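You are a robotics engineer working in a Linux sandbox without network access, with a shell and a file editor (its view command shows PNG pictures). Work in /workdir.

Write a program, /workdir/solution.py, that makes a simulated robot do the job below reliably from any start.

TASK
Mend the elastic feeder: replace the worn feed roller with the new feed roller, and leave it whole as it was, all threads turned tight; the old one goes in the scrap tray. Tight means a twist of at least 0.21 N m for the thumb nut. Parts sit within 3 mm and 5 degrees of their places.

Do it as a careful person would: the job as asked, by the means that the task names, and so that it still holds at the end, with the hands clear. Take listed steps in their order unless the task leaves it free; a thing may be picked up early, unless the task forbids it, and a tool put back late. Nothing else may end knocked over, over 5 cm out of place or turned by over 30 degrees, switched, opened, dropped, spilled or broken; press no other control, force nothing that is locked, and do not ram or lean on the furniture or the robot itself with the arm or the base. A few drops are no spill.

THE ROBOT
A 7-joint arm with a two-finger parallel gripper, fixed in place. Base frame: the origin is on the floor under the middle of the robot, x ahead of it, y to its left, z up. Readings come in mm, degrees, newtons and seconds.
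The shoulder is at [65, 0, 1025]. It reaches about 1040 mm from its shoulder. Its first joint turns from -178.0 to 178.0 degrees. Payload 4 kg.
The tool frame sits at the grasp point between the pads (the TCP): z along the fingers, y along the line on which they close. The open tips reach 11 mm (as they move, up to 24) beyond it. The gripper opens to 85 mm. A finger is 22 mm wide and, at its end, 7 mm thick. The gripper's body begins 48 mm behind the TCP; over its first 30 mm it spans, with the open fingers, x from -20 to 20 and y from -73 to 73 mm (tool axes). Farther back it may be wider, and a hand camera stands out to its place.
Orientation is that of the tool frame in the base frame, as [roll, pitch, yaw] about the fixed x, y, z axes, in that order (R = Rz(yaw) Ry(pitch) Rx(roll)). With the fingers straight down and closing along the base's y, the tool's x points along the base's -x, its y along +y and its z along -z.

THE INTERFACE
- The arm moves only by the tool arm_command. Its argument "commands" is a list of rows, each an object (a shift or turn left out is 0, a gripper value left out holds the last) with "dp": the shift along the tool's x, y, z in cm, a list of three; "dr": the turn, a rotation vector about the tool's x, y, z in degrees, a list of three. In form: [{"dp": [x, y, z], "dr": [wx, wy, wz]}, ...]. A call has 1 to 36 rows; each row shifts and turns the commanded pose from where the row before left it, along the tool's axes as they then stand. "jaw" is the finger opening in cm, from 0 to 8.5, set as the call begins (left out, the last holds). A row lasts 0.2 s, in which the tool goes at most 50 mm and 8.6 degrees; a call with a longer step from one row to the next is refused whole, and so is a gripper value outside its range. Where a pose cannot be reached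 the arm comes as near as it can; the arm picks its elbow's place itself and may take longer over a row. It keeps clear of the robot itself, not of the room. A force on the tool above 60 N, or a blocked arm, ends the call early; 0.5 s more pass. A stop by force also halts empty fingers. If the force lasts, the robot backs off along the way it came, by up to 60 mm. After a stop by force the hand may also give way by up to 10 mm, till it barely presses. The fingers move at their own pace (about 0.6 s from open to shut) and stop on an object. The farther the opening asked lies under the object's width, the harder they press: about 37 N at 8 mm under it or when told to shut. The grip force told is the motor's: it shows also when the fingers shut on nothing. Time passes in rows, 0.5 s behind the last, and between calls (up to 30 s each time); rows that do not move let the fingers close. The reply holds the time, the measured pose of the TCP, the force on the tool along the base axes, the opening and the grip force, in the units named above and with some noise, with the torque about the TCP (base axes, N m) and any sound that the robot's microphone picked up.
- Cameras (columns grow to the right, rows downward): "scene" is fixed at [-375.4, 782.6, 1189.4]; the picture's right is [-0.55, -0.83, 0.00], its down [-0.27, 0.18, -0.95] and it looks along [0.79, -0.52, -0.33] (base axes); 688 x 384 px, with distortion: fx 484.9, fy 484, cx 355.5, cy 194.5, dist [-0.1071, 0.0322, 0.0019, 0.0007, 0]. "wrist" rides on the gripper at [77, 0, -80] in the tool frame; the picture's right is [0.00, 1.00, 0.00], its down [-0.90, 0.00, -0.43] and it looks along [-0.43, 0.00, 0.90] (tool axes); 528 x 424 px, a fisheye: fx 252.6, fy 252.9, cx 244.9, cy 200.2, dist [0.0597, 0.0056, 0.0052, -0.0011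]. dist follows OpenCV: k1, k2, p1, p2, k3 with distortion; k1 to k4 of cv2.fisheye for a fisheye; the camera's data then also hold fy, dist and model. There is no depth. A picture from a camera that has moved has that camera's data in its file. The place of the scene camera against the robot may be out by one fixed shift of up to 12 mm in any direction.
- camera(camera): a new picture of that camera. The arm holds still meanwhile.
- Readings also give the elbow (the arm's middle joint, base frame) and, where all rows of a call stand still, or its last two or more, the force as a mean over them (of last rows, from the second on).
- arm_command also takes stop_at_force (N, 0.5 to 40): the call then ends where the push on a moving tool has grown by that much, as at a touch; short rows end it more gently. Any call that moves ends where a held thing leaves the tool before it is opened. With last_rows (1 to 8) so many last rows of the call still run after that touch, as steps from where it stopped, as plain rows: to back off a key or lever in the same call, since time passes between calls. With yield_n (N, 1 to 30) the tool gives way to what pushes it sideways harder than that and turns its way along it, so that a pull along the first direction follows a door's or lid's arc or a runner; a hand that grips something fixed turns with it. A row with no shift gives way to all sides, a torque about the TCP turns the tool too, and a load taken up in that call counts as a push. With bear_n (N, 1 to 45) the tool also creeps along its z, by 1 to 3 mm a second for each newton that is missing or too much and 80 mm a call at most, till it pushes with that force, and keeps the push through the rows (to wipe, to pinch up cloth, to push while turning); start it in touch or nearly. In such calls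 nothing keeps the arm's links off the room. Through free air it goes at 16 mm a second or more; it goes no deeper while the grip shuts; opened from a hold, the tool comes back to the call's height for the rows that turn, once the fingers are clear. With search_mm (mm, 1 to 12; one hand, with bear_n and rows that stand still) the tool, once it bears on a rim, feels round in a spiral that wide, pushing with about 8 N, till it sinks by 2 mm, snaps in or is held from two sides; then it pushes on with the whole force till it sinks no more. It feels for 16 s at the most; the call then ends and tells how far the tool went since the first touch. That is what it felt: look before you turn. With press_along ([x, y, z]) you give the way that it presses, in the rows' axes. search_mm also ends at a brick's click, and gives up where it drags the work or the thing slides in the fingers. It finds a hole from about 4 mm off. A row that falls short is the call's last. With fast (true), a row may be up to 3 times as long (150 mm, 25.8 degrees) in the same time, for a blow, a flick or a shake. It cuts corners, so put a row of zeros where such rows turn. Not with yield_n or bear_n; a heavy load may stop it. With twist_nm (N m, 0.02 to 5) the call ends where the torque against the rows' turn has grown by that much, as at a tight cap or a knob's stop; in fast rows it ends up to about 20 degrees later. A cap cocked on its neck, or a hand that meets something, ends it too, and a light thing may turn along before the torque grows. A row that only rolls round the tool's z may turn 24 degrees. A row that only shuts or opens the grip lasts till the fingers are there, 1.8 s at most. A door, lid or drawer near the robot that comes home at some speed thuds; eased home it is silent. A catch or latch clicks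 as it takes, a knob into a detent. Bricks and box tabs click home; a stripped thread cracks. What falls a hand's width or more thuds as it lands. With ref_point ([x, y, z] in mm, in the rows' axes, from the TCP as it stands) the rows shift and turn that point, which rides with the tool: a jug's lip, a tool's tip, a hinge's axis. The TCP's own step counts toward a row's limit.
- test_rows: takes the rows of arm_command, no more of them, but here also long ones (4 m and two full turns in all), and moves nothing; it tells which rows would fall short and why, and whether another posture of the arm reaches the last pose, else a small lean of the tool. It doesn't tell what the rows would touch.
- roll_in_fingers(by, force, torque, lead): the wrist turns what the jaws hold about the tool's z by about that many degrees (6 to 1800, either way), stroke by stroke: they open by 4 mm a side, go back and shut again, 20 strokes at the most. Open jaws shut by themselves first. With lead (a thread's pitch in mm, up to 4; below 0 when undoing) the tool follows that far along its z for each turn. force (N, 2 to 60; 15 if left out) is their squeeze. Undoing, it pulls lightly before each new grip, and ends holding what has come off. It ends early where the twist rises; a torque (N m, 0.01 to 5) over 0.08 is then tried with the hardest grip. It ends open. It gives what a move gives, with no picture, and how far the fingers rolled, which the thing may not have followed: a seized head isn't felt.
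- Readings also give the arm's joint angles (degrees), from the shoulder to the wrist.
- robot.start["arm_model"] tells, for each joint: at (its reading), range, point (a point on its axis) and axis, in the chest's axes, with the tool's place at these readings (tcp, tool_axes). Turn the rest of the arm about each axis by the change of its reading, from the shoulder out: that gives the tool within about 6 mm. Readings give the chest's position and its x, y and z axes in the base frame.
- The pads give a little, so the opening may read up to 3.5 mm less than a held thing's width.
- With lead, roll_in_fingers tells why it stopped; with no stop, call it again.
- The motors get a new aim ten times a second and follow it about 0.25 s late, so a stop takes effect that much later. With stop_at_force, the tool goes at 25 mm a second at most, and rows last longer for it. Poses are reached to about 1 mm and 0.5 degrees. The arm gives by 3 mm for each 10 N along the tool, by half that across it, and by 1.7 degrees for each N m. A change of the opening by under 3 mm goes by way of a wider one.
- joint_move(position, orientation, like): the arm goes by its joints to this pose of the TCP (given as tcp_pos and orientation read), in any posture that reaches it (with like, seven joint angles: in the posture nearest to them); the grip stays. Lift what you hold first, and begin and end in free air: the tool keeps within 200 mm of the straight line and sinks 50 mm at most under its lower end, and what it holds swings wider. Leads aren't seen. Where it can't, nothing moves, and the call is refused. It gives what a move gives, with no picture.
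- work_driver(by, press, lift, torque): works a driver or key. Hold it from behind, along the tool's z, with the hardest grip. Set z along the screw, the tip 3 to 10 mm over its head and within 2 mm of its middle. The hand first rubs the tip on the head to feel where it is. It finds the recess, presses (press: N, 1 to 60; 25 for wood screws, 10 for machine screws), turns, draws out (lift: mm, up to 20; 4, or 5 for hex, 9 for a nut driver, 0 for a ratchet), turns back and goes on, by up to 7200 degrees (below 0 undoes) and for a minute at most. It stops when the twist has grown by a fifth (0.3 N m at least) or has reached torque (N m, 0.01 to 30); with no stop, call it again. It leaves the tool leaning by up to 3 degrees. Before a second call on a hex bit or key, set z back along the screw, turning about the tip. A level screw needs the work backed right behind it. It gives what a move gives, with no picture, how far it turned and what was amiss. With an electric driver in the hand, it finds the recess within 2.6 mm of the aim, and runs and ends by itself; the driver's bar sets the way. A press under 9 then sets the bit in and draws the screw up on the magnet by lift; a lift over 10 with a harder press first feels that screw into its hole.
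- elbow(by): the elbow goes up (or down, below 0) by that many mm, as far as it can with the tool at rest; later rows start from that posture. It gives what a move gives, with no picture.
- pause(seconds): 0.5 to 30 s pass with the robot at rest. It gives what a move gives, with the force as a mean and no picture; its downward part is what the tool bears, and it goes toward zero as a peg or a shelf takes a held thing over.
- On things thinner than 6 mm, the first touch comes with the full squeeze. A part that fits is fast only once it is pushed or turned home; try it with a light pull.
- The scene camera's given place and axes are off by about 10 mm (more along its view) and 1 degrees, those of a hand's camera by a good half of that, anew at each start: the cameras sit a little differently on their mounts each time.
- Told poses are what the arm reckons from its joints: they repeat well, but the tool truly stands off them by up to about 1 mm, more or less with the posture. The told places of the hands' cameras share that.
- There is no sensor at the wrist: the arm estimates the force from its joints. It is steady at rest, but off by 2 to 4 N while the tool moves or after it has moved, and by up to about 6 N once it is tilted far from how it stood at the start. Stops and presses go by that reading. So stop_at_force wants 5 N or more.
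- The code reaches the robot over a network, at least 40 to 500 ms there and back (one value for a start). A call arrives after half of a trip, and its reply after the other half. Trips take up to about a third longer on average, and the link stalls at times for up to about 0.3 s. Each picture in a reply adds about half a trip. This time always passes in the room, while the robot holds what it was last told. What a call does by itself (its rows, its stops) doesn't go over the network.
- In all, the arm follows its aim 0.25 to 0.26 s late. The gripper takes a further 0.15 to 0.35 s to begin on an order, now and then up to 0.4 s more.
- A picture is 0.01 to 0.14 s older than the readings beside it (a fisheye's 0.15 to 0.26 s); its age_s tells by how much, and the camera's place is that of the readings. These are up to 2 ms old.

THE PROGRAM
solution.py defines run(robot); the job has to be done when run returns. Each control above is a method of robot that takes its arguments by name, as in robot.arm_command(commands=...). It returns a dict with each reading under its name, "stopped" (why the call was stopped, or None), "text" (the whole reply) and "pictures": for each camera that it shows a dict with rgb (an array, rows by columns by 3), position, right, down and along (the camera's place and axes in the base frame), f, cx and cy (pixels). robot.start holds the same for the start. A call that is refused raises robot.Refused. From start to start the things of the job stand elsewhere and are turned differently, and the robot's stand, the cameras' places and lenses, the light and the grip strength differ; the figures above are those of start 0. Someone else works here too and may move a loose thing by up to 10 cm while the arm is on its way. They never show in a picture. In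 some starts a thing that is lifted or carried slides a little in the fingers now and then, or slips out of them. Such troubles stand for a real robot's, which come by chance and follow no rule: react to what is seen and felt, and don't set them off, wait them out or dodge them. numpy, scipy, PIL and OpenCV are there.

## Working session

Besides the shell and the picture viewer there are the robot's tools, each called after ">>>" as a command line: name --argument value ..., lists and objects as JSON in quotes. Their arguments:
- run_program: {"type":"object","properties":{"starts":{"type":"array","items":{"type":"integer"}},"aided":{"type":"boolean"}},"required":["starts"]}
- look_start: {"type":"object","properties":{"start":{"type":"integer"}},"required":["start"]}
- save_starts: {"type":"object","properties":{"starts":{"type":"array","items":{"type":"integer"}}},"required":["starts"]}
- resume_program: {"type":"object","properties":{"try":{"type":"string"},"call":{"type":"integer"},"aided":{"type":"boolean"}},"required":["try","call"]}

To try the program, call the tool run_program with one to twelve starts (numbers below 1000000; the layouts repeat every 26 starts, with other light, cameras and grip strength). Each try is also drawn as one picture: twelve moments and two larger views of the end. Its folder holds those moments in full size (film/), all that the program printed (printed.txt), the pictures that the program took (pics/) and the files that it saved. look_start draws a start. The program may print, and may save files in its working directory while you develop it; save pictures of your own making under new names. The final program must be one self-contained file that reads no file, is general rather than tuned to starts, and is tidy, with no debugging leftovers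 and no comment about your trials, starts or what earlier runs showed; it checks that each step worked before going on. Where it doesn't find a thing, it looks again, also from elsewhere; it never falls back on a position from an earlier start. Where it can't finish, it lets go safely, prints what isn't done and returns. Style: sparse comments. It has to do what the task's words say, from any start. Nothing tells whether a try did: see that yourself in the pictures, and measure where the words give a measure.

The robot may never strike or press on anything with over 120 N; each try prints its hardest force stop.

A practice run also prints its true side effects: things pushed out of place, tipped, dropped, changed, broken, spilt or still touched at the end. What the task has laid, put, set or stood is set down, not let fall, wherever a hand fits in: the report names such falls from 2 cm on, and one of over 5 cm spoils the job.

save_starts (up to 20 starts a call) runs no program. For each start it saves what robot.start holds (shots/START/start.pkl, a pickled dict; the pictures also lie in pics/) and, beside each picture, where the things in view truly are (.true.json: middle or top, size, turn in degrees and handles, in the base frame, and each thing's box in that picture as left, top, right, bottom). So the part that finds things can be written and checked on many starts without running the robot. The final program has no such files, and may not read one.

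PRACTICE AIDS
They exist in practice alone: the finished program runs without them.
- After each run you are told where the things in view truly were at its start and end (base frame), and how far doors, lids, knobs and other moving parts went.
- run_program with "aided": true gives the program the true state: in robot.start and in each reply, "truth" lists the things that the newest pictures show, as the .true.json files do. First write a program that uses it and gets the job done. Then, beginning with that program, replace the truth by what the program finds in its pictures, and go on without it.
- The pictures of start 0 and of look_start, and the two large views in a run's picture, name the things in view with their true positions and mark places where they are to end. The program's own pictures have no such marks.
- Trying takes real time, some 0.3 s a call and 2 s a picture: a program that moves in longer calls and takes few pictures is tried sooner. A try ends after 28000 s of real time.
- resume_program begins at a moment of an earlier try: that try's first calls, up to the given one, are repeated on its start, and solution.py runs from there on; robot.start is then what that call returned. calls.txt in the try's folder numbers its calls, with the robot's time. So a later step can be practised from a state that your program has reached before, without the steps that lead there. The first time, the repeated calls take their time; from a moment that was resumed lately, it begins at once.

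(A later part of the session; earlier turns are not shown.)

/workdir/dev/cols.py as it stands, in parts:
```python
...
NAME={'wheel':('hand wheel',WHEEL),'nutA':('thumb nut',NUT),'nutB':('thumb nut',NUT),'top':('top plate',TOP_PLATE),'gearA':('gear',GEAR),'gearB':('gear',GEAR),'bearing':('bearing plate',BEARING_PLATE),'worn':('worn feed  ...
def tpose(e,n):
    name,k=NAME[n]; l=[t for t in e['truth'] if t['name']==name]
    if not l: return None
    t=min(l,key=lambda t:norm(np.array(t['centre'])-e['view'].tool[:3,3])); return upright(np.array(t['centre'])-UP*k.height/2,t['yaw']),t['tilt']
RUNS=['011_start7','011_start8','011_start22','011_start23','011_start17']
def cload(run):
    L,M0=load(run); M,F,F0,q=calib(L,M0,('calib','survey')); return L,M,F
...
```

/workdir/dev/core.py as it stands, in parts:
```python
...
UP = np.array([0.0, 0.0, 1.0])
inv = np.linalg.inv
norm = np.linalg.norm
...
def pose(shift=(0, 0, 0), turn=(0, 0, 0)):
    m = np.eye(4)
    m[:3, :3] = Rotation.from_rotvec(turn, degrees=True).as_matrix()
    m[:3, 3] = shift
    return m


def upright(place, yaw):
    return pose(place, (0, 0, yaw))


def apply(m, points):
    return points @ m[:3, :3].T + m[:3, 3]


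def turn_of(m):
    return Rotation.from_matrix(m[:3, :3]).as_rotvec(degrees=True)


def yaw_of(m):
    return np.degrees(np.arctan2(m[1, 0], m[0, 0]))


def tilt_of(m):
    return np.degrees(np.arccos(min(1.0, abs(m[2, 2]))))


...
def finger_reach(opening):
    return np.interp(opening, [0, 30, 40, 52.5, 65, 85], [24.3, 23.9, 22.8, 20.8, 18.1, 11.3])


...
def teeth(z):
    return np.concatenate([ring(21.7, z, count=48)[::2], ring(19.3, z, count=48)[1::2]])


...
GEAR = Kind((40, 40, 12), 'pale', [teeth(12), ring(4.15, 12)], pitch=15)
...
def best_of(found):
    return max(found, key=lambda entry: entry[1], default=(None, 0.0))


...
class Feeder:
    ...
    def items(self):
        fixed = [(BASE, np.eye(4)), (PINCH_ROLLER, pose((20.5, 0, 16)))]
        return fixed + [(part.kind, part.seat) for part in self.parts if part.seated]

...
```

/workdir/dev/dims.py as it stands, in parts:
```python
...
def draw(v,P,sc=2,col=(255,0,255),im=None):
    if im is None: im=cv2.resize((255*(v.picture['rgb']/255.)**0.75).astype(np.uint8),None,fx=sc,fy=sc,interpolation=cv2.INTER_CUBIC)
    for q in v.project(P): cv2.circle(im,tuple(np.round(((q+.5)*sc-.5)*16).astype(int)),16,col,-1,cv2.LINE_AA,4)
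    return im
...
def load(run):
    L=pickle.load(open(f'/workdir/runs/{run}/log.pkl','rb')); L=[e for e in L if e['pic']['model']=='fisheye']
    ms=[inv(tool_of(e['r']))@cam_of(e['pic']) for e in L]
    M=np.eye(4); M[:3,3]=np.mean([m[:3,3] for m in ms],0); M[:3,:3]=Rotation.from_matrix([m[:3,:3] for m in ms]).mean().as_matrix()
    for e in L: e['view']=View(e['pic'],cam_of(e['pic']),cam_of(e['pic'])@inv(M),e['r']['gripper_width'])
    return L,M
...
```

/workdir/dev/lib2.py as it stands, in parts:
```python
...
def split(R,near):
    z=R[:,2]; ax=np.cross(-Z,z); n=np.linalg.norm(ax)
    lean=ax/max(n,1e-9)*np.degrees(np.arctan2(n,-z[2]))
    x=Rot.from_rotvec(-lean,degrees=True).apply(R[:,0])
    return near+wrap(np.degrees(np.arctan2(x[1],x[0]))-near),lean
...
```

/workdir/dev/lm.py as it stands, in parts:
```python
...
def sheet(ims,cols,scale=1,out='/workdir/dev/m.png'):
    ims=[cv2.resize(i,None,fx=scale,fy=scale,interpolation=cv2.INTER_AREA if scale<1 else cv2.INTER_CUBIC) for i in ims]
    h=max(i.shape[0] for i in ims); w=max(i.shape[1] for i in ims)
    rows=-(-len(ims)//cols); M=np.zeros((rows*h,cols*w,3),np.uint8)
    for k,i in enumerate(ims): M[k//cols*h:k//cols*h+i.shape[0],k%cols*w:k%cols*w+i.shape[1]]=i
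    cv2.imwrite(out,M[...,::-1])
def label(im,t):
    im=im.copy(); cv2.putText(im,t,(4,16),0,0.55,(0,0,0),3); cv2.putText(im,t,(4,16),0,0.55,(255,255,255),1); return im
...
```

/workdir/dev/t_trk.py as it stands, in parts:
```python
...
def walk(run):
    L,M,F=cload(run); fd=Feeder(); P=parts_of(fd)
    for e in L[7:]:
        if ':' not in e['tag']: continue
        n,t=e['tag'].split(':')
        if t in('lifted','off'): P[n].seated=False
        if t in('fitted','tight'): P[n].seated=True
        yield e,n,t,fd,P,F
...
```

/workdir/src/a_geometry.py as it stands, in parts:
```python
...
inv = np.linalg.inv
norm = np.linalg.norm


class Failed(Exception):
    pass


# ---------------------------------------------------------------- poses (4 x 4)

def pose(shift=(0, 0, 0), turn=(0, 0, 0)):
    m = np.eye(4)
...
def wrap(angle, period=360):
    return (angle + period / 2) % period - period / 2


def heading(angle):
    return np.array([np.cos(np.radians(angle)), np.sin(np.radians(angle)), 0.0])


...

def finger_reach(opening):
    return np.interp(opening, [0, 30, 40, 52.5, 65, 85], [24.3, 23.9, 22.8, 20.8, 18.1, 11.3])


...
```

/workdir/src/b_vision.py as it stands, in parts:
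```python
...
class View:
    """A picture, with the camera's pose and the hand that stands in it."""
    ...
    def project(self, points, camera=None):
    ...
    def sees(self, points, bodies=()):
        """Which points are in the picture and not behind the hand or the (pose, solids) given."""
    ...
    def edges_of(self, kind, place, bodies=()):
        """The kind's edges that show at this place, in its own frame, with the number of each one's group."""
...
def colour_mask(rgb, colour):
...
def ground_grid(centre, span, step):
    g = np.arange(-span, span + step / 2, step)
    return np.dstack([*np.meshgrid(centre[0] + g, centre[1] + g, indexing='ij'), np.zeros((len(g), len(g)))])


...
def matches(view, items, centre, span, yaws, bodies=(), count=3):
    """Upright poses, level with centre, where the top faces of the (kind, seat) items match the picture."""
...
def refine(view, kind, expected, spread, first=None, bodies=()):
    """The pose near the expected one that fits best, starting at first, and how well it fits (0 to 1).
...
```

View /workdir/dev/m.png

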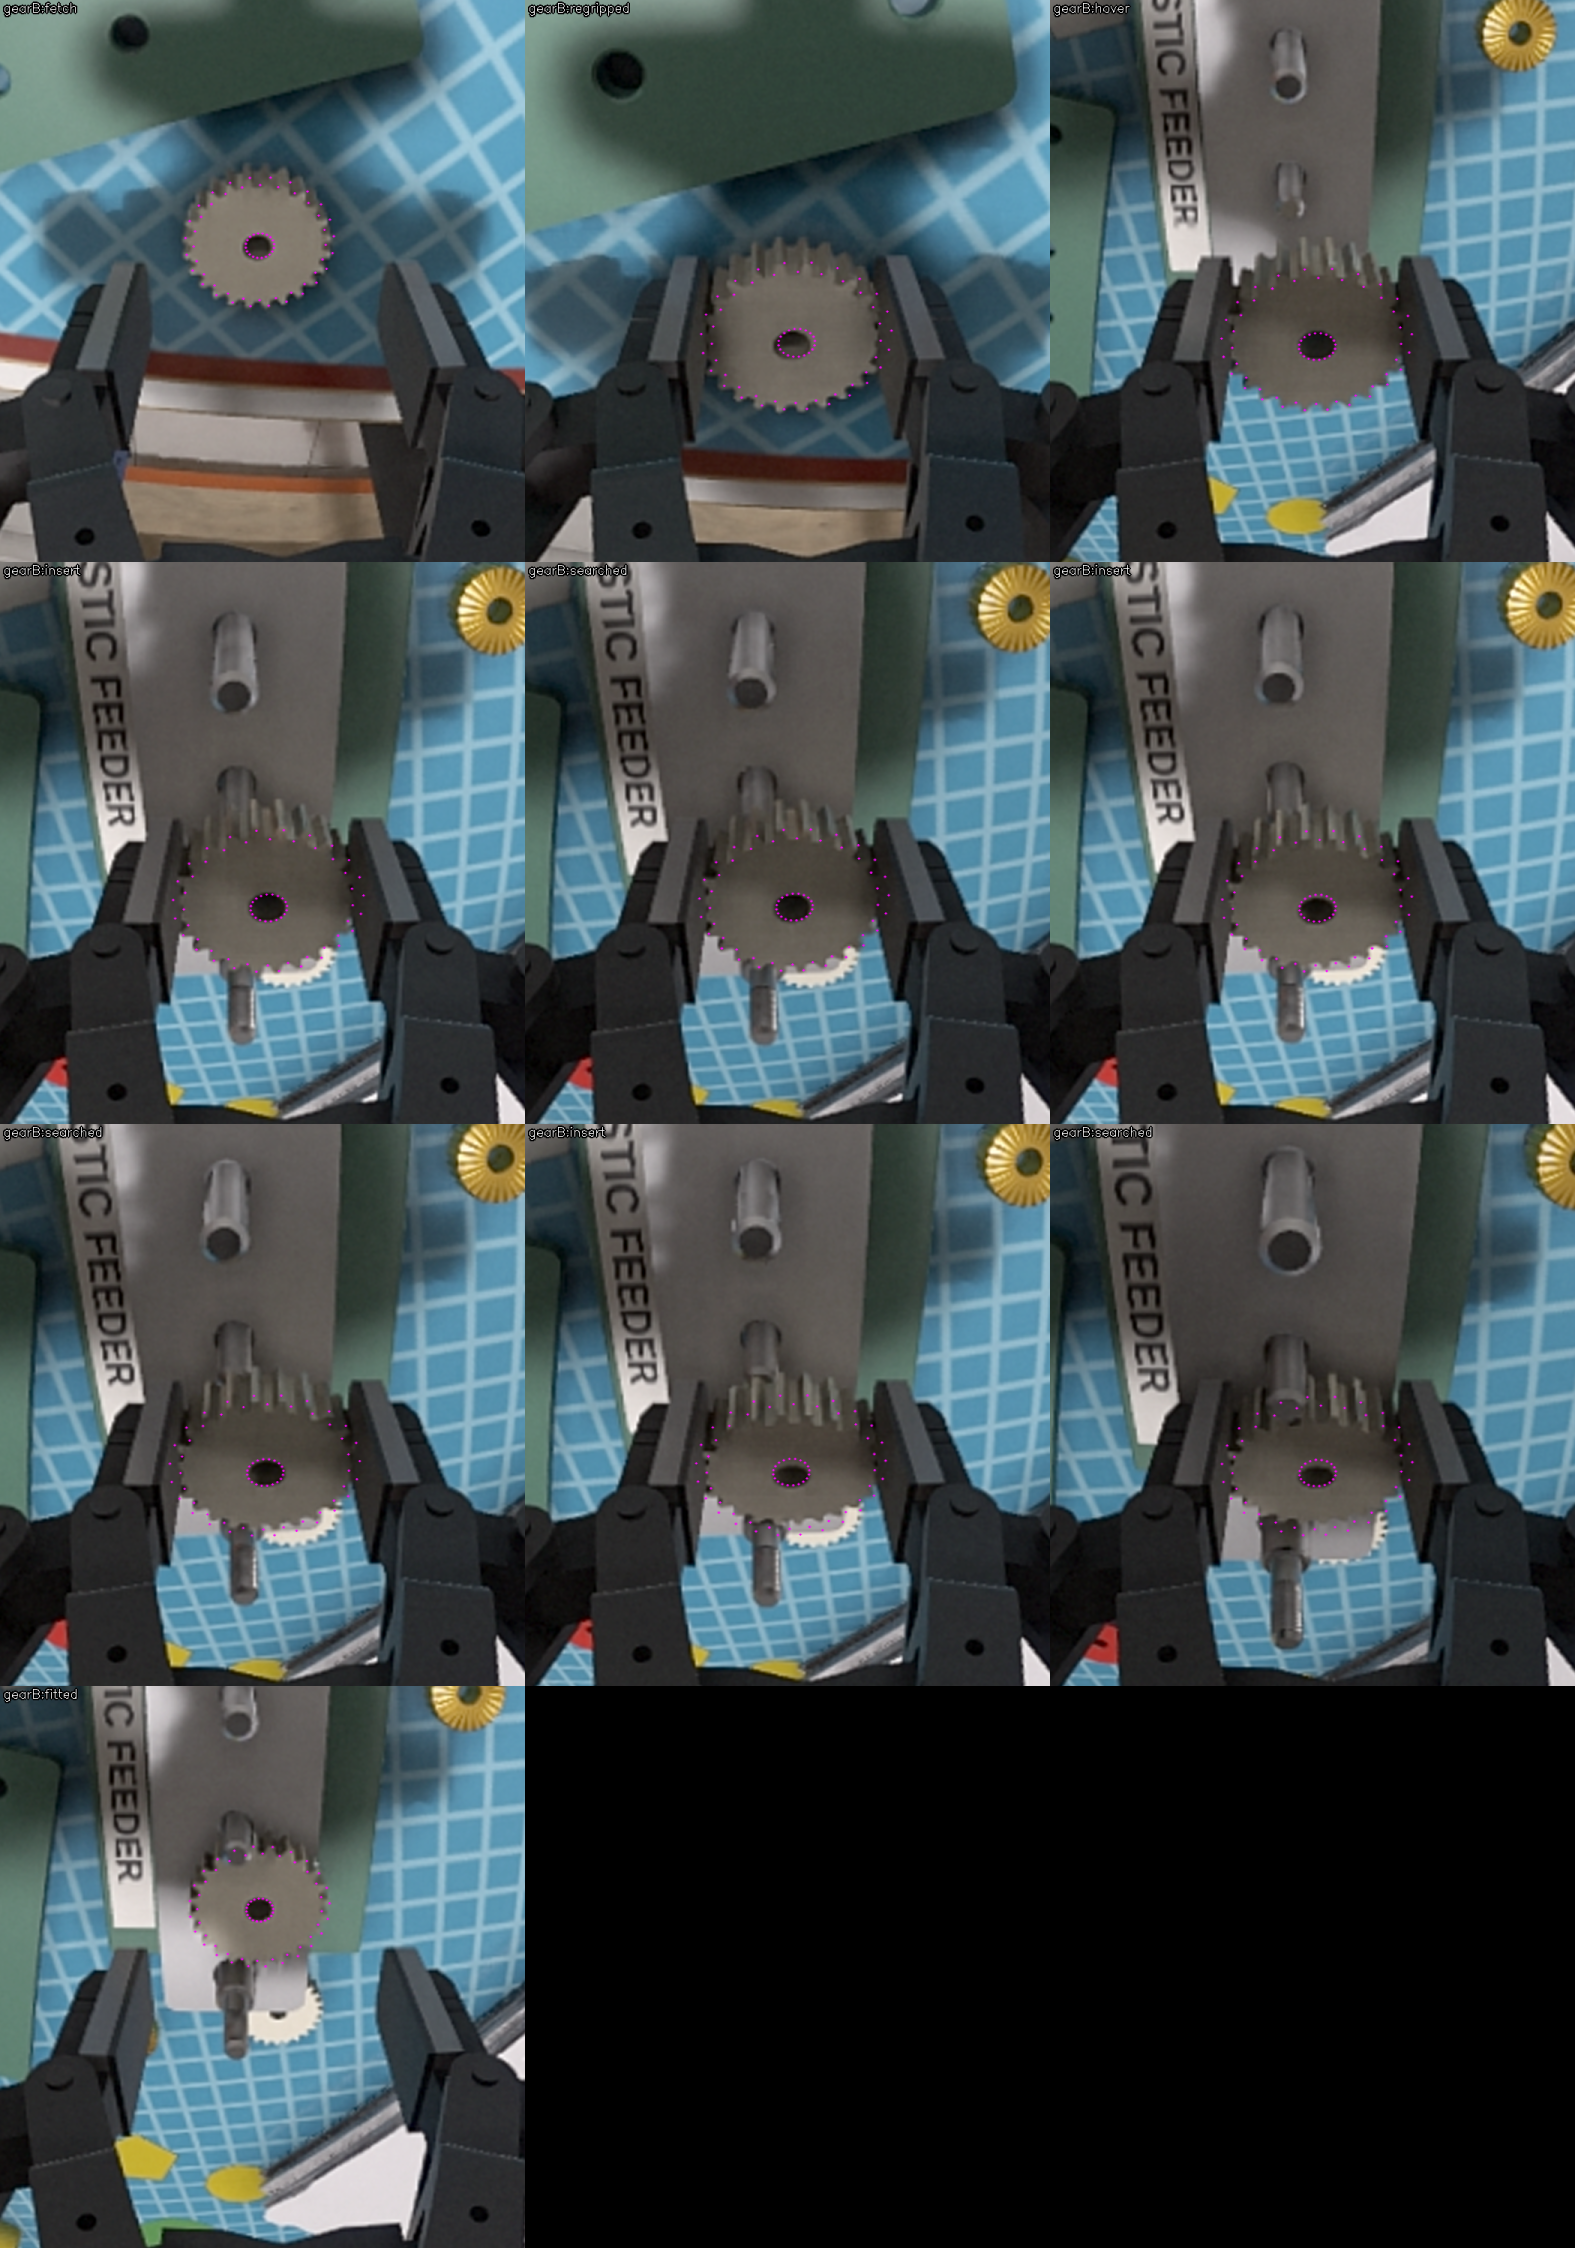

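```bash
cd /workdir/dev; python - <<'EOF'
from t_trk import *
ims=[]
for e,n,t,fd,P,F in walk('011_start23'):
    if n=='gearB' and t=='hover':
        v=e['view']; T,tl=tpose(e,n); k=GEAR; yw=yaw_of(v.tool)
        X=v.tool@pose((0,0,1.5+finger_reach(40)),(180,0,0))
        print((inv(X)@T)[:3,3])
        for c in matches(v,[(k,np.eye(4))],X[:3,3],9,yw+np.array([-5,0,5]),count=3)+[X,T]:
            c=upright(c[:3,3],yw); p,q=refine(v,k,X,[2,.4,3,2,3,1],c)
            print((inv(X)@c)[:3,3],(inv(X)@p)[:3,3],turn_of(inv(X)@p),q)
            ims.append(draw(v,apply(p,v.edges_of(k,p)[0][:,0]),4)[720:1120,780:1180])
sheet(ims,5,0.8)
EOF
```

```text
[-7.42  0.26  1.88]
[-8.48 -0.11 -0.13] [-3.07 -0.03  6.14] [ 0.32 -1.24  6.38] 0.586428135317914
[ 0.  0. -0.] [-0.41  0.09  0.17] [-0.04 -0.37 -3.27] 0.18945089791901176
[-7.42  0.26  1.88] [-3.04 -0.02  6.17] [ 0.33 -1.21  6.4 ] 0.58581914272953
```

View /workdir/dev/m.png

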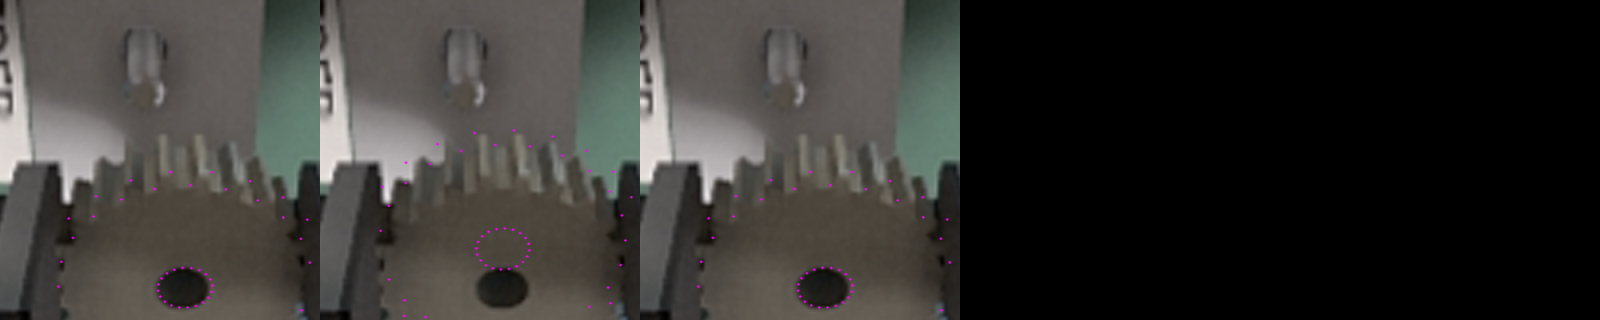

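```bash
cd /workdir/dev; cat > t_hold3.py <<'EOF'
from cols import *
import core
D=[]
for run in RUNS:
    L,M,F=cload(run); g=None
    for e in L:
        t=e['tag'].split(':')[-1]
        if t not in('lifted','hover','lowered','regripped','gripped'): continue
        n=e['tag'].split(':')[0]; k=NAME[n][1]; T=tpose(e,n); v=e['view']
        if T is None or v.opening<5: continue
        T,tl=T; zg={'wheel':3,'nut':2,'top':1,'gear':1.5,'bearing':1}.get(n.rstrip('AB'),19)+finger_reach(k.width)
        X=v.tool@pose((0,0,zg),(180,0,0)); off=(inv(X)@T)[:3,3]
        if t in('regripped','gripped'): g=(n,off); continue
        if g and g[0]==n and (norm(off-g[1])>2 or tl>2): print(run,e['tag'],'slide',off-g[1],'tilt',tl,'tool tilt %.1f'%tilt_of(v.tool))
        if t!='lowered': D.append((run,e['tag'],k,v,X,T,off))
def test(sp,kinds=None):
    E={}
    for run,tag,k,v,X,T,off in D:
        if kinds and k not in kinds: continue
        yw=yaw_of(v.tool)
        C=[upright(c[:3,3],yw) for c in matches(v,[(k,np.eye(4))],X[:3,3],10,yw+np.array([-5,0,5] if k is GEAR else [0]),count=2)]+[X]
        p,q=best_of(refine(v,k,X,sp,c) for c in C)
        d=v.tool[:3,:3].T@(apply(p,UP*k.height/2)-T[:3,3]-UP*k.height/2); E.setdefault(tag.split(':')[0].rstrip('AB'),[]).append([*d,q])
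    print(sp)
    for n,e in E.items(): e=np.array(e); print('   %-8s mean'%n,e.mean(0),'sd',e.std(0),'max',np.abs(e).max(0)[:3],'qmin %.2f'%e[:,3].min())
test([2,.4,3,2,3,1]); test([4,.4,4,2,3,1]); 
GEAR.foot=teeth(0); test([2,.4,3,2,3,1],[GEAR]); test([4,.4,4,2,3,1],[GEAR])
GEAR.foot=teeth(0)[:24]; test([2,.4,3,2,3,1],[GEAR]); test([4,.4,4,2,3,1],[GEAR])
EOF
python t_hold3.py
```

```text
011_start7 bearing:lowered slide [-0.33  0.41  0.63] tilt 6 tool tilt 0.5
011_start23 top:lowered slide [-0.37 -0.35 -2.21] tilt 0 tool tilt 0.2
011_start23 gearA:lowered slide [1.42 0.24 4.02] tilt 0 tool tilt 0.2
011_start23 bearing:hover slide [ 0.73 -0.16 -3.17] tilt 1 tool tilt 1.0
011_start23 gearA:hover slide [-0.61  0.53  0.75] tilt 4 tool tilt 2.0
011_start17 top:hover slide [ 0.83  0.4  -3.49] tilt 2 tool tilt 2.8
[2, 0.4, 3, 2, 3, 1]
   wheel    mean [-0.92  0.26  0.72  0.65] sd [0.27 0.54 0.43 0.13] max [1.48 1.26 1.32] qmin 0.42
   nut      mean [ 0.13  0.21 -0.46  0.69] sd [0.83 0.31 1.07 0.06] max [2.35 0.79 3.  ] qmin 0.58
   top      mean [-0.19  0.25 -0.27  0.68] sd [0.49 0.47 0.45 0.04] max [1.1  1.11 1.08] qmin 0.62
   gear     mean [-0.31  0.23 -0.02  0.74] sd [1.21 0.53 1.13 0.06] max [4.37 1.05 4.32] qmin 0.58
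   bearing  mean [-0.02  0.16 -0.4   0.61] sd [0.52 0.5  0.43 0.03] max [1.05 1.13 1.  ] qmin 0.54
   worn     mean [0.08 0.16 1.14 0.72] sd [0.41 0.38 0.52 0.04] max [0.55 0.47 1.99] qmin 0.67
   new      mean [0.05 0.38 0.98 0.69] sd [1.04 0.46 1.03 0.03] max [2.12 0.95 2.33] qmin 0.64
[4, 0.4, 4, 2, 3, 1]
   wheel    mean [-0.99  0.26  0.79  0.65] sd [0.27 0.54 0.42 0.13] max [1.41 1.25 1.34] qmin 0.41
   nut      mean [-0.09  0.2  -0.22  0.69] sd [0.77 0.32 0.95 0.06] max [1.57 0.78 1.92] qmin 0.58
   top      mean [-0.19  0.25 -0.26  0.68] sd [0.49 0.48 0.45 0.04] max [1.1  1.11 1.08] qmin 0.63
   gear     mean [-0.4   0.24  0.08  0.74] sd [0.92 0.54 0.8  0.06] max [2.59 1.08 2.43] qmin 0.60
   bearing  mean [-0.02  0.16 -0.39  0.61] sd [0.53 0.5  0.42 0.03] max [1.06 1.13 0.98] qmin 0.54
   worn     mean [0.2  0.16 1.01 0.72] sd [0.64 0.37 0.37 0.04] max [0.9  0.47 1.38] qmin 0.67
   new      mean [-0.28  0.39  1.31  0.69] sd [0.54 0.46 0.54 0.03] max [0.79 0.94 2.23] qmin 0.66
[2, 0.4, 3, 2, 3, 1]
   gear     mean [-0.23  0.21 -0.11  0.74] sd [1.2  0.53 1.08 0.06] max [4.33 1.03 4.3 ] qmin 0.58
[4, 0.4, 4, 2, 3, 1]
   gear     mean [-0.3   0.23 -0.04  0.74] sd [0.91 0.53 0.74 0.06] max [2.63 1.06 2.54] qmin 0.62Traceback (most recent call last):
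  File "/workdir/dev/t_hold3.py", line 28, in <module>
    GEAR.foot=teeth(0)[:24]; test([2,.4,3,2,3,1],[GEAR]); test([4,.4,4,2,3,1],[GEAR])
                             ~~~~^^^^^^^^^^^^^^^^^^^^^^^
  File "/workdir/dev/t_hold3.py", line 22, in test
    p,q=best_of(refine(v,k,X,sp,c) for c in C)
        ~~~~~~~^^^^^^^^^^^^^^^^^^^^^^^^^^^^^^^
  File "/workdir/dev/core.py", line 389, in best_of
    return max(found, key=lambda entry: entry[1], default=(None, 0.0))
  File "/workdir/dev/t_hold3.py", line 22, in <genexpr>
    p,q=best_of(refine(v,k,X,sp,c) for c in C)
                ~~~~~~^^^^^^^^^^^^
  File "/workdir/dev/core.py", line 377, in refine
    wave = sum(at_phase(k * kind.pitch / 3)[1] * np.exp(2j * np.pi * k / 3) for k in range(3))
  File "/workdir/dev/core.py", line 377, in <genexpr>
    wave = sum(at_phase(k * kind.pitch / 3)[1] * np.exp(2j * np.pi * k / 3) for k in range(3))
               ~~~~~~~~^^^^^^^^^^^^^^^^^^^^
  File "/workdir/dev/core.py", line 373, in at_phase
    return settle(view, kind, expected @ turn, spread, first @ turn, bodies)
  File "/workdir/dev/core.py", line 354, in settle
    edges, group = view.edges_of(kind, place, bodies)
                   ~~~~~~~~~~~~~^^^^^^^^^^^^^^^^^^^^^
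  File "/workdir/dev/core.py", line 205, in edges_of
    use = np.concatenate(use) & self.sees(apply(place, edges[:, 0]), bodies)
          ~~~~~~~~~~~~~~~~~~~~^~~~~~~~~~~~~~~~~~~~~~~~~~~~~~~~~~~~~~~~~~~~~~
ValueError: operands could not be broadcast together with shapes (68,) (92,) 
```

```bash
cd /workdir && cat > src/d_bench.py <<'EOF'


# ---------------------------------------------------------------- room on the bench

def hand_discs(kind, with_part=True):
    """The room that a part and the hand round it take up: (x, y, radius, height over the bench)."""
    half = kind.width / 2
    discs = [(0, 0, 50, 80), (40, 0, 24, 45), (80, 0, 32, 80)]
    for s in (-1, 1):
        discs += [(0, s * (half + 10), 13, 0), (0, s * (half + 20), 16, 25), (0, s * 56, 24, 45)]
    if with_part:
        discs += [(x, 0, half + 1, 0) for x in ([0] if kind.round else np.linspace(-76, 76, 7))]
    return discs


def extent(kind, place, extra=0.0):
    return place, kind.length / 2 + extra, kind.width / 2 + extra, kind.height


class Bench:
    """The space over the bench counts as free where a camera has seen the mat through it."""
    STEP, SPAN = 5.0, 750.0

    def __init__(self, centre, views):
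        self.level = centre[2]
        self.grid = ground_grid(centre, self.SPAN, self.STEP) + UP * self.level
        self.free = {height: np.zeros(self.grid.shape[:2], bool) for height in (0, 25, 45, 80, 115)}
        for view in views:
            mat = colour_mask(cv2.GaussianBlur(view.rgb, (0, 0), 1.3), 'mat').astype(np.uint8)
            mat, below = cv2.morphologyEx(mat, cv2.MORPH_OPEN, np.ones((3, 3))), False
            for height, free in self.free.items():
                points = self.grid + UP * height
                clear = cv2.remap(mat, view.project(points).astype(np.float32), None, cv2.INTER_NEAREST) > 0
                clear[clear] = view.sees(points[clear])
                free |= clear | below
                below = free
        labels, _ = ndimage.label(ndimage.binary_opening(self.free[0]))
        mat = labels == np.bincount(labels[labels > 0], minlength=2).argmax()
        self.outline = cv2.convexHull(self.grid[mat][:, :2].astype(np.float32))

    def holds(self, point):
        return cv2.pointPolygonTest(self.outline, (float(point[0]), float(point[1])), True) > -25

    def under(self, place, length, width):
        local = apply(inv(place), self.grid)
        return (np.abs(local[..., 0]) < length) & (np.abs(local[..., 1]) < width)

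    def mark(self, thing, free):
        place, length, width, top = thing
        for height, layer in self.free.items():
            if free or height < top:
                layer[self.under(place, length, width)] = free

    def room(self, things):
        """For each height the signed distance to the nearest obstacle, these things included."""
        taken = [(self.under(place, length, width), top) for place, length, width, top in things]
        maps = {}
        for height, free in self.free.items():
            free = free & ~np.any([cells for cells, top in taken if top > height], 0)
            maps[height] = (ndimage.distance_transform_edt(free) - 0.5 * free
                            - ndimage.distance_transform_edt(~free)) * self.STEP
        return maps

    def margins(self, room, points, yaw, discs):
        for x, y, radius, height in discs:
            cells = (points + heading(yaw) * x + heading(yaw + 90) * y - self.grid[0, 0])[:, :2] / self.STEP
            yield ndimage.map_coordinates(room[height], cells.T, order=1, mode='nearest') - radius

    def crowding(self, room, points, yaw, discs):
        """A cost, like a detour in mm, for discs that come close to obstacles."""
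        return sum((3 if disc[3] else 1) * np.maximum(14 - margin, 0) ** 2
                   for disc, margin in zip(discs, self.margins(room, points, yaw, discs)))

    def spot(self, kind, things, near, yaw):
        """A free place for a part, near the point given and turned about as given."""
        room = self.room(things)
        radius = norm((self.grid - SHOULDER)[..., :2], axis=2)
        points = self.grid[(room[0] > 10) & (radius > 300) & (radius < REACH - 10)]
        if not len(points):
            raise Failed('there is no room on the bench')
        options = []
        for turn in range(-180, 180, 15):
            cost = (norm(points - near, axis=1) + 0.3 * abs(turn)
                    + self.crowding(room, points, yaw + turn, hand_discs(kind))
                    + 1e5 * (np.abs(wrap(yaw + turn - azimuth(points))) > 140))
            options.append((upright(points[cost.argmin()], yaw + turn), -cost.min()))
        return best_of(options)[0]

    def passable(self, way):
        room, discs = self.room([]), [(0, 0, 50, 115), (0, -56, 24, 115), (0, 56, 24, 115), (80, 0, 32, 115)]
        return all(margin[0] > 0 for tool in way for margin in self.margins(room, tool[None, :3, 3], yaw_of(tool), discs))
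EOF
cat > src/e_arm.py <<'EOF'


# ---------------------------------------------------------------- the arm

STILL = {'dp': [0, 0, 0], 'dr': [0, 0, 0]}


def hand(place, yaw, lean=0.0):
    """The tool with the fingers down, leaning outward as asked or as far as it takes to reach the place."""
    for angle in np.arange(lean, 40, 0.5):
        tool = pose(place, np.cross(heading(azimuth(place)), UP) * angle) @ upright((0, 0, 0), yaw) @ DOWN
        if norm(apply(tool, -UP * HAND_LENGTH) - SHOULDER) < ARM_LENGTH - 6:
            return tool
    raise Failed('a place is out of reach')


def raised(tool, by):
    return pose(UP * by) @ tool


def tool_pose(reply):
    return pose(reply['tcp_pos'], Rotation.from_euler('xyz', reply['orientation'], degrees=True).as_rotvec(degrees=True))


def camera_pose(picture):
    axes = np.array([picture['right'], picture['down'], picture['along']]).T
    return pose(picture['position'], Rotation.from_matrix(axes).as_rotvec(degrees=True))


class Arm:
    """Keeps track of the commanded pose (aim), on which all rows build."""

    def __init__(self, robot):
        self.robot = robot
        self.note(robot.start, True)
        self.mount = inv(self.tool) @ camera_pose(robot.start['pictures']['wrist'])

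    def note(self, reply, anew=False):
        self.reply, self.tool, self.width = reply, tool_pose(reply), reply['gripper_width']
        self.stopped, self.wrist = reply.get('stopped') or '', reply['joint angles'][6]
        anew = anew or any(words in reply.get('text', '') for words in ('now the measured one', 'out of reach'))
        if anew:
            self.aim = self.tool
        if 'left the tool' in self.stopped:
            raise Mishap('it slipped from the fingers')
        return anew

    def look(self):
        picture = self.robot.camera(camera='wrist')['pictures']['wrist']
        return View(picture, self.tool @ self.mount, self.tool, self.width)

    def way(self, target, step):
        """Poses from the aim to the target, turning the way round that the last joint allows."""
        start, origin = self.aim, np.zeros(3)
        sweep = azimuth(target[:3, 3]) - azimuth(start[:3, 3])
        swing = wrap(yaw_of(target) - yaw_of(start) - sweep + self.wrist) - self.wrist + sweep
        tip = turn_of(inv(upright(origin, swing) @ start) @ target)
        shift = target[:3, 3] - start[:3, 3]
        count = int(np.ceil(max(norm(shift) / step, (abs(swing) + norm(tip)) / 8.4, 1)))
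        return [upright(start[:3, 3] + t * shift, t * swing) @ pose(turn=turn_of(start)) @ pose(turn=t * tip)
                for t in np.linspace(0, 1, count + 1)]

    def go(self, target, step=40.0, wait=0, rest=0, **options):
        """Straight to the target; tells whether the rows ran to their end."""
        way = self.way(target, step)
        moves = [inv(a) @ b for a, b in zip(way, way[1:])]
        rows = [{'dp': (m[:3, 3] / 10).tolist(), 'dr': turn_of(m).tolist()} for m in moves]
        rows, line = [STILL] * wait + rows + [STILL] * rest, target[:3, 3] - way[0][:3, 3]
        for first in range(0, len(rows), 36):
            if self.note(self.robot.arm_command(commands=rows[first:first + 36], **options)):
                return False
            if self.stopped:
                share = np.clip((self.tool - way[0])[:3, 3] @ line / max(line @ line, 1e-6), 0, 1)
                self.aim = way[round(share * len(moves))].copy()
                self.aim[:3, 3] = way[0][:3, 3] + share * line
                return False
        self.aim = target
        return True

    def move(self, target, rest=2, **options):
        """Through free air, making sure that the tool arrives."""
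        for _ in range(3):
            self.go(target, rest=rest, **options)
            error = inv(target) @ self.tool
            if norm(error[:3, 3]) < 1.4 and norm(turn_of(error)) < 0.7:
                return
            if norm(self.reply['wrist_force']) > 25 or 'force' in self.stopped:
                raise Mishap('the arm met something')
            self.aim = self.tool
        if norm(error[:3, 3]) > 5:
            raise Mishap('the arm did not get to its place')

    def swing(self, to):
        """By the joints, round the shoulder at its height, to a pose from which the camera looks over the bench."""
        start = azimuth(self.tool[:3, 3])
        for angle in np.linspace(start, to, int(abs(to - start) / 75) + 2)[1:]:
            target = hand(SHOULDER + heading(angle) * 400, angle, 14)
            turn = Rotation.from_matrix(target[:3, :3]).as_euler('xyz', degrees=True)
            self.note(self.robot.joint_move(position=target[:3, 3].tolist(), orientation=turn.tolist(),
                                            like=[float(angle), 15, 0, 85, 0, 65, 0]))
            self.aim = target
        self.move(target)

    def jaws(self, opening):
        self.note(self.robot.arm_command(commands=[STILL], jaw=opening / 10))

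    def roll(self, angle, advance=0.0, **options):
        """Rolls about the fingers and goes along them, after a wait for the jaws."""
        count = int(np.ceil(abs(angle) / 23.9))
        rows = [STILL] * 3 + [{'dp': [0, 0, advance / count / 10], 'dr': [0, 0, angle / count]}] * count
        self.aim = self.aim @ pose(UP * advance, UP * angle)
        reply = self.robot.arm_command(commands=rows, **options)
        self.note(reply, bool(reply['stopped']))

    def feel_down(self):
        """Feels round for the way in, then pushes down as far as it goes."""
        down = (-self.aim[2, :3]).tolist()
        self.note(self.robot.arm_command(commands=[STILL] * 2, bear_n=6, search_mm=4, press_along=down), True)

    def tighten(self, torque, lead):
        self.note(self.robot.roll_in_fingers(by=720, force=15, torque=torque, lead=lead), True)
        return 'rose to the torque' in self.stopped
EOF
python - <<'EOF'
s=open('/workdir/src/a_geometry.py').read()
s=s.replace('''class Failed(Exception):
    pass
''','''class Failed(Exception):
    """The job cannot be finished."""


class Mishap(Exception):
    """A step went wrong and may be tried again."""
''')
s=s.replace('''def finger_reach(''','''def azimuth(place):
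    return np.degrees(np.arctan2(place[..., 1] - SHOULDER[1], place[..., 0] - SHOULDER[0]))


def finger_reach(''')
s=s.replace('''norm = np.linalg.norm
''','''norm = np.linalg.norm

SHOULDER = np.array([60.0, 0.0, 1025.0])
ARM_LENGTH, HAND_LENGTH = 735.0, 305.0
REACH = 705.0           # from the shoulder's axis, with the fingers straight down
DOWN = np.diag([1.0, -1.0, -1.0, 1.0])
''')
open('/workdir/src/a_geometry.py','w').write(s)
EOF
python - <<'EOF'
import pickle,numpy as np
d=pickle.load(open('/workdir/shots/0/start.pkl','rb')); m=d['arm_model']; print({k:v for k,v in m.items()}); print(d.keys())
EOF
```

```text
{'at': [90.1, 18.71, -0.7, 88.19, 0.26, 73.08, 89.19], 'range': [[-175.0, 175.0], [-126.0, 126.0], [-175.0, 175.0], [2.0, 145.0], [-175.0, 175.0], [-117.0, 117.0], [-175.0, 175.0]], 'point': [[60.0, 0.0, -128.4], [65.4, 0.0, 0.0], [71.6, 67.5, 199.3], [65.1, 134.9, 398.6], [55.8, 334.2, 338.0], [54.2, 435.6, 307.2], [54.1, 435.7, 139.8]], 'axis': [[0.0, 0.0, 1.0], [-1.0, -0.0018, 0.0], [0.0006, -0.3208, -0.9472], [-0.9999, -0.0134, 0.0039], [0.014, -0.9567, 0.2906], [-0.9999, -0.0147, -0.0004], [-0.0004, -0.0005, 1.0]], 'slides': [False, False, False, False, False, False, False], 'tcp': [54.1, 435.7, -2.3], 'tool_axes': [[-1.0, -0.0006, -0.0004], [-0.0006, 1.0, 0.0005], [0.0004, 0.0005, -1.0]]}
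dict_keys(['stopped', 'text', 'time', 'tcp_pos', 'orientation', 'wrist_force', 'ft_torque', 'gripper_width', 'grip_force', 'joint angles', 'elbow', 'chest position', 'chest axes', 'pictures', 'arm_model'])
```

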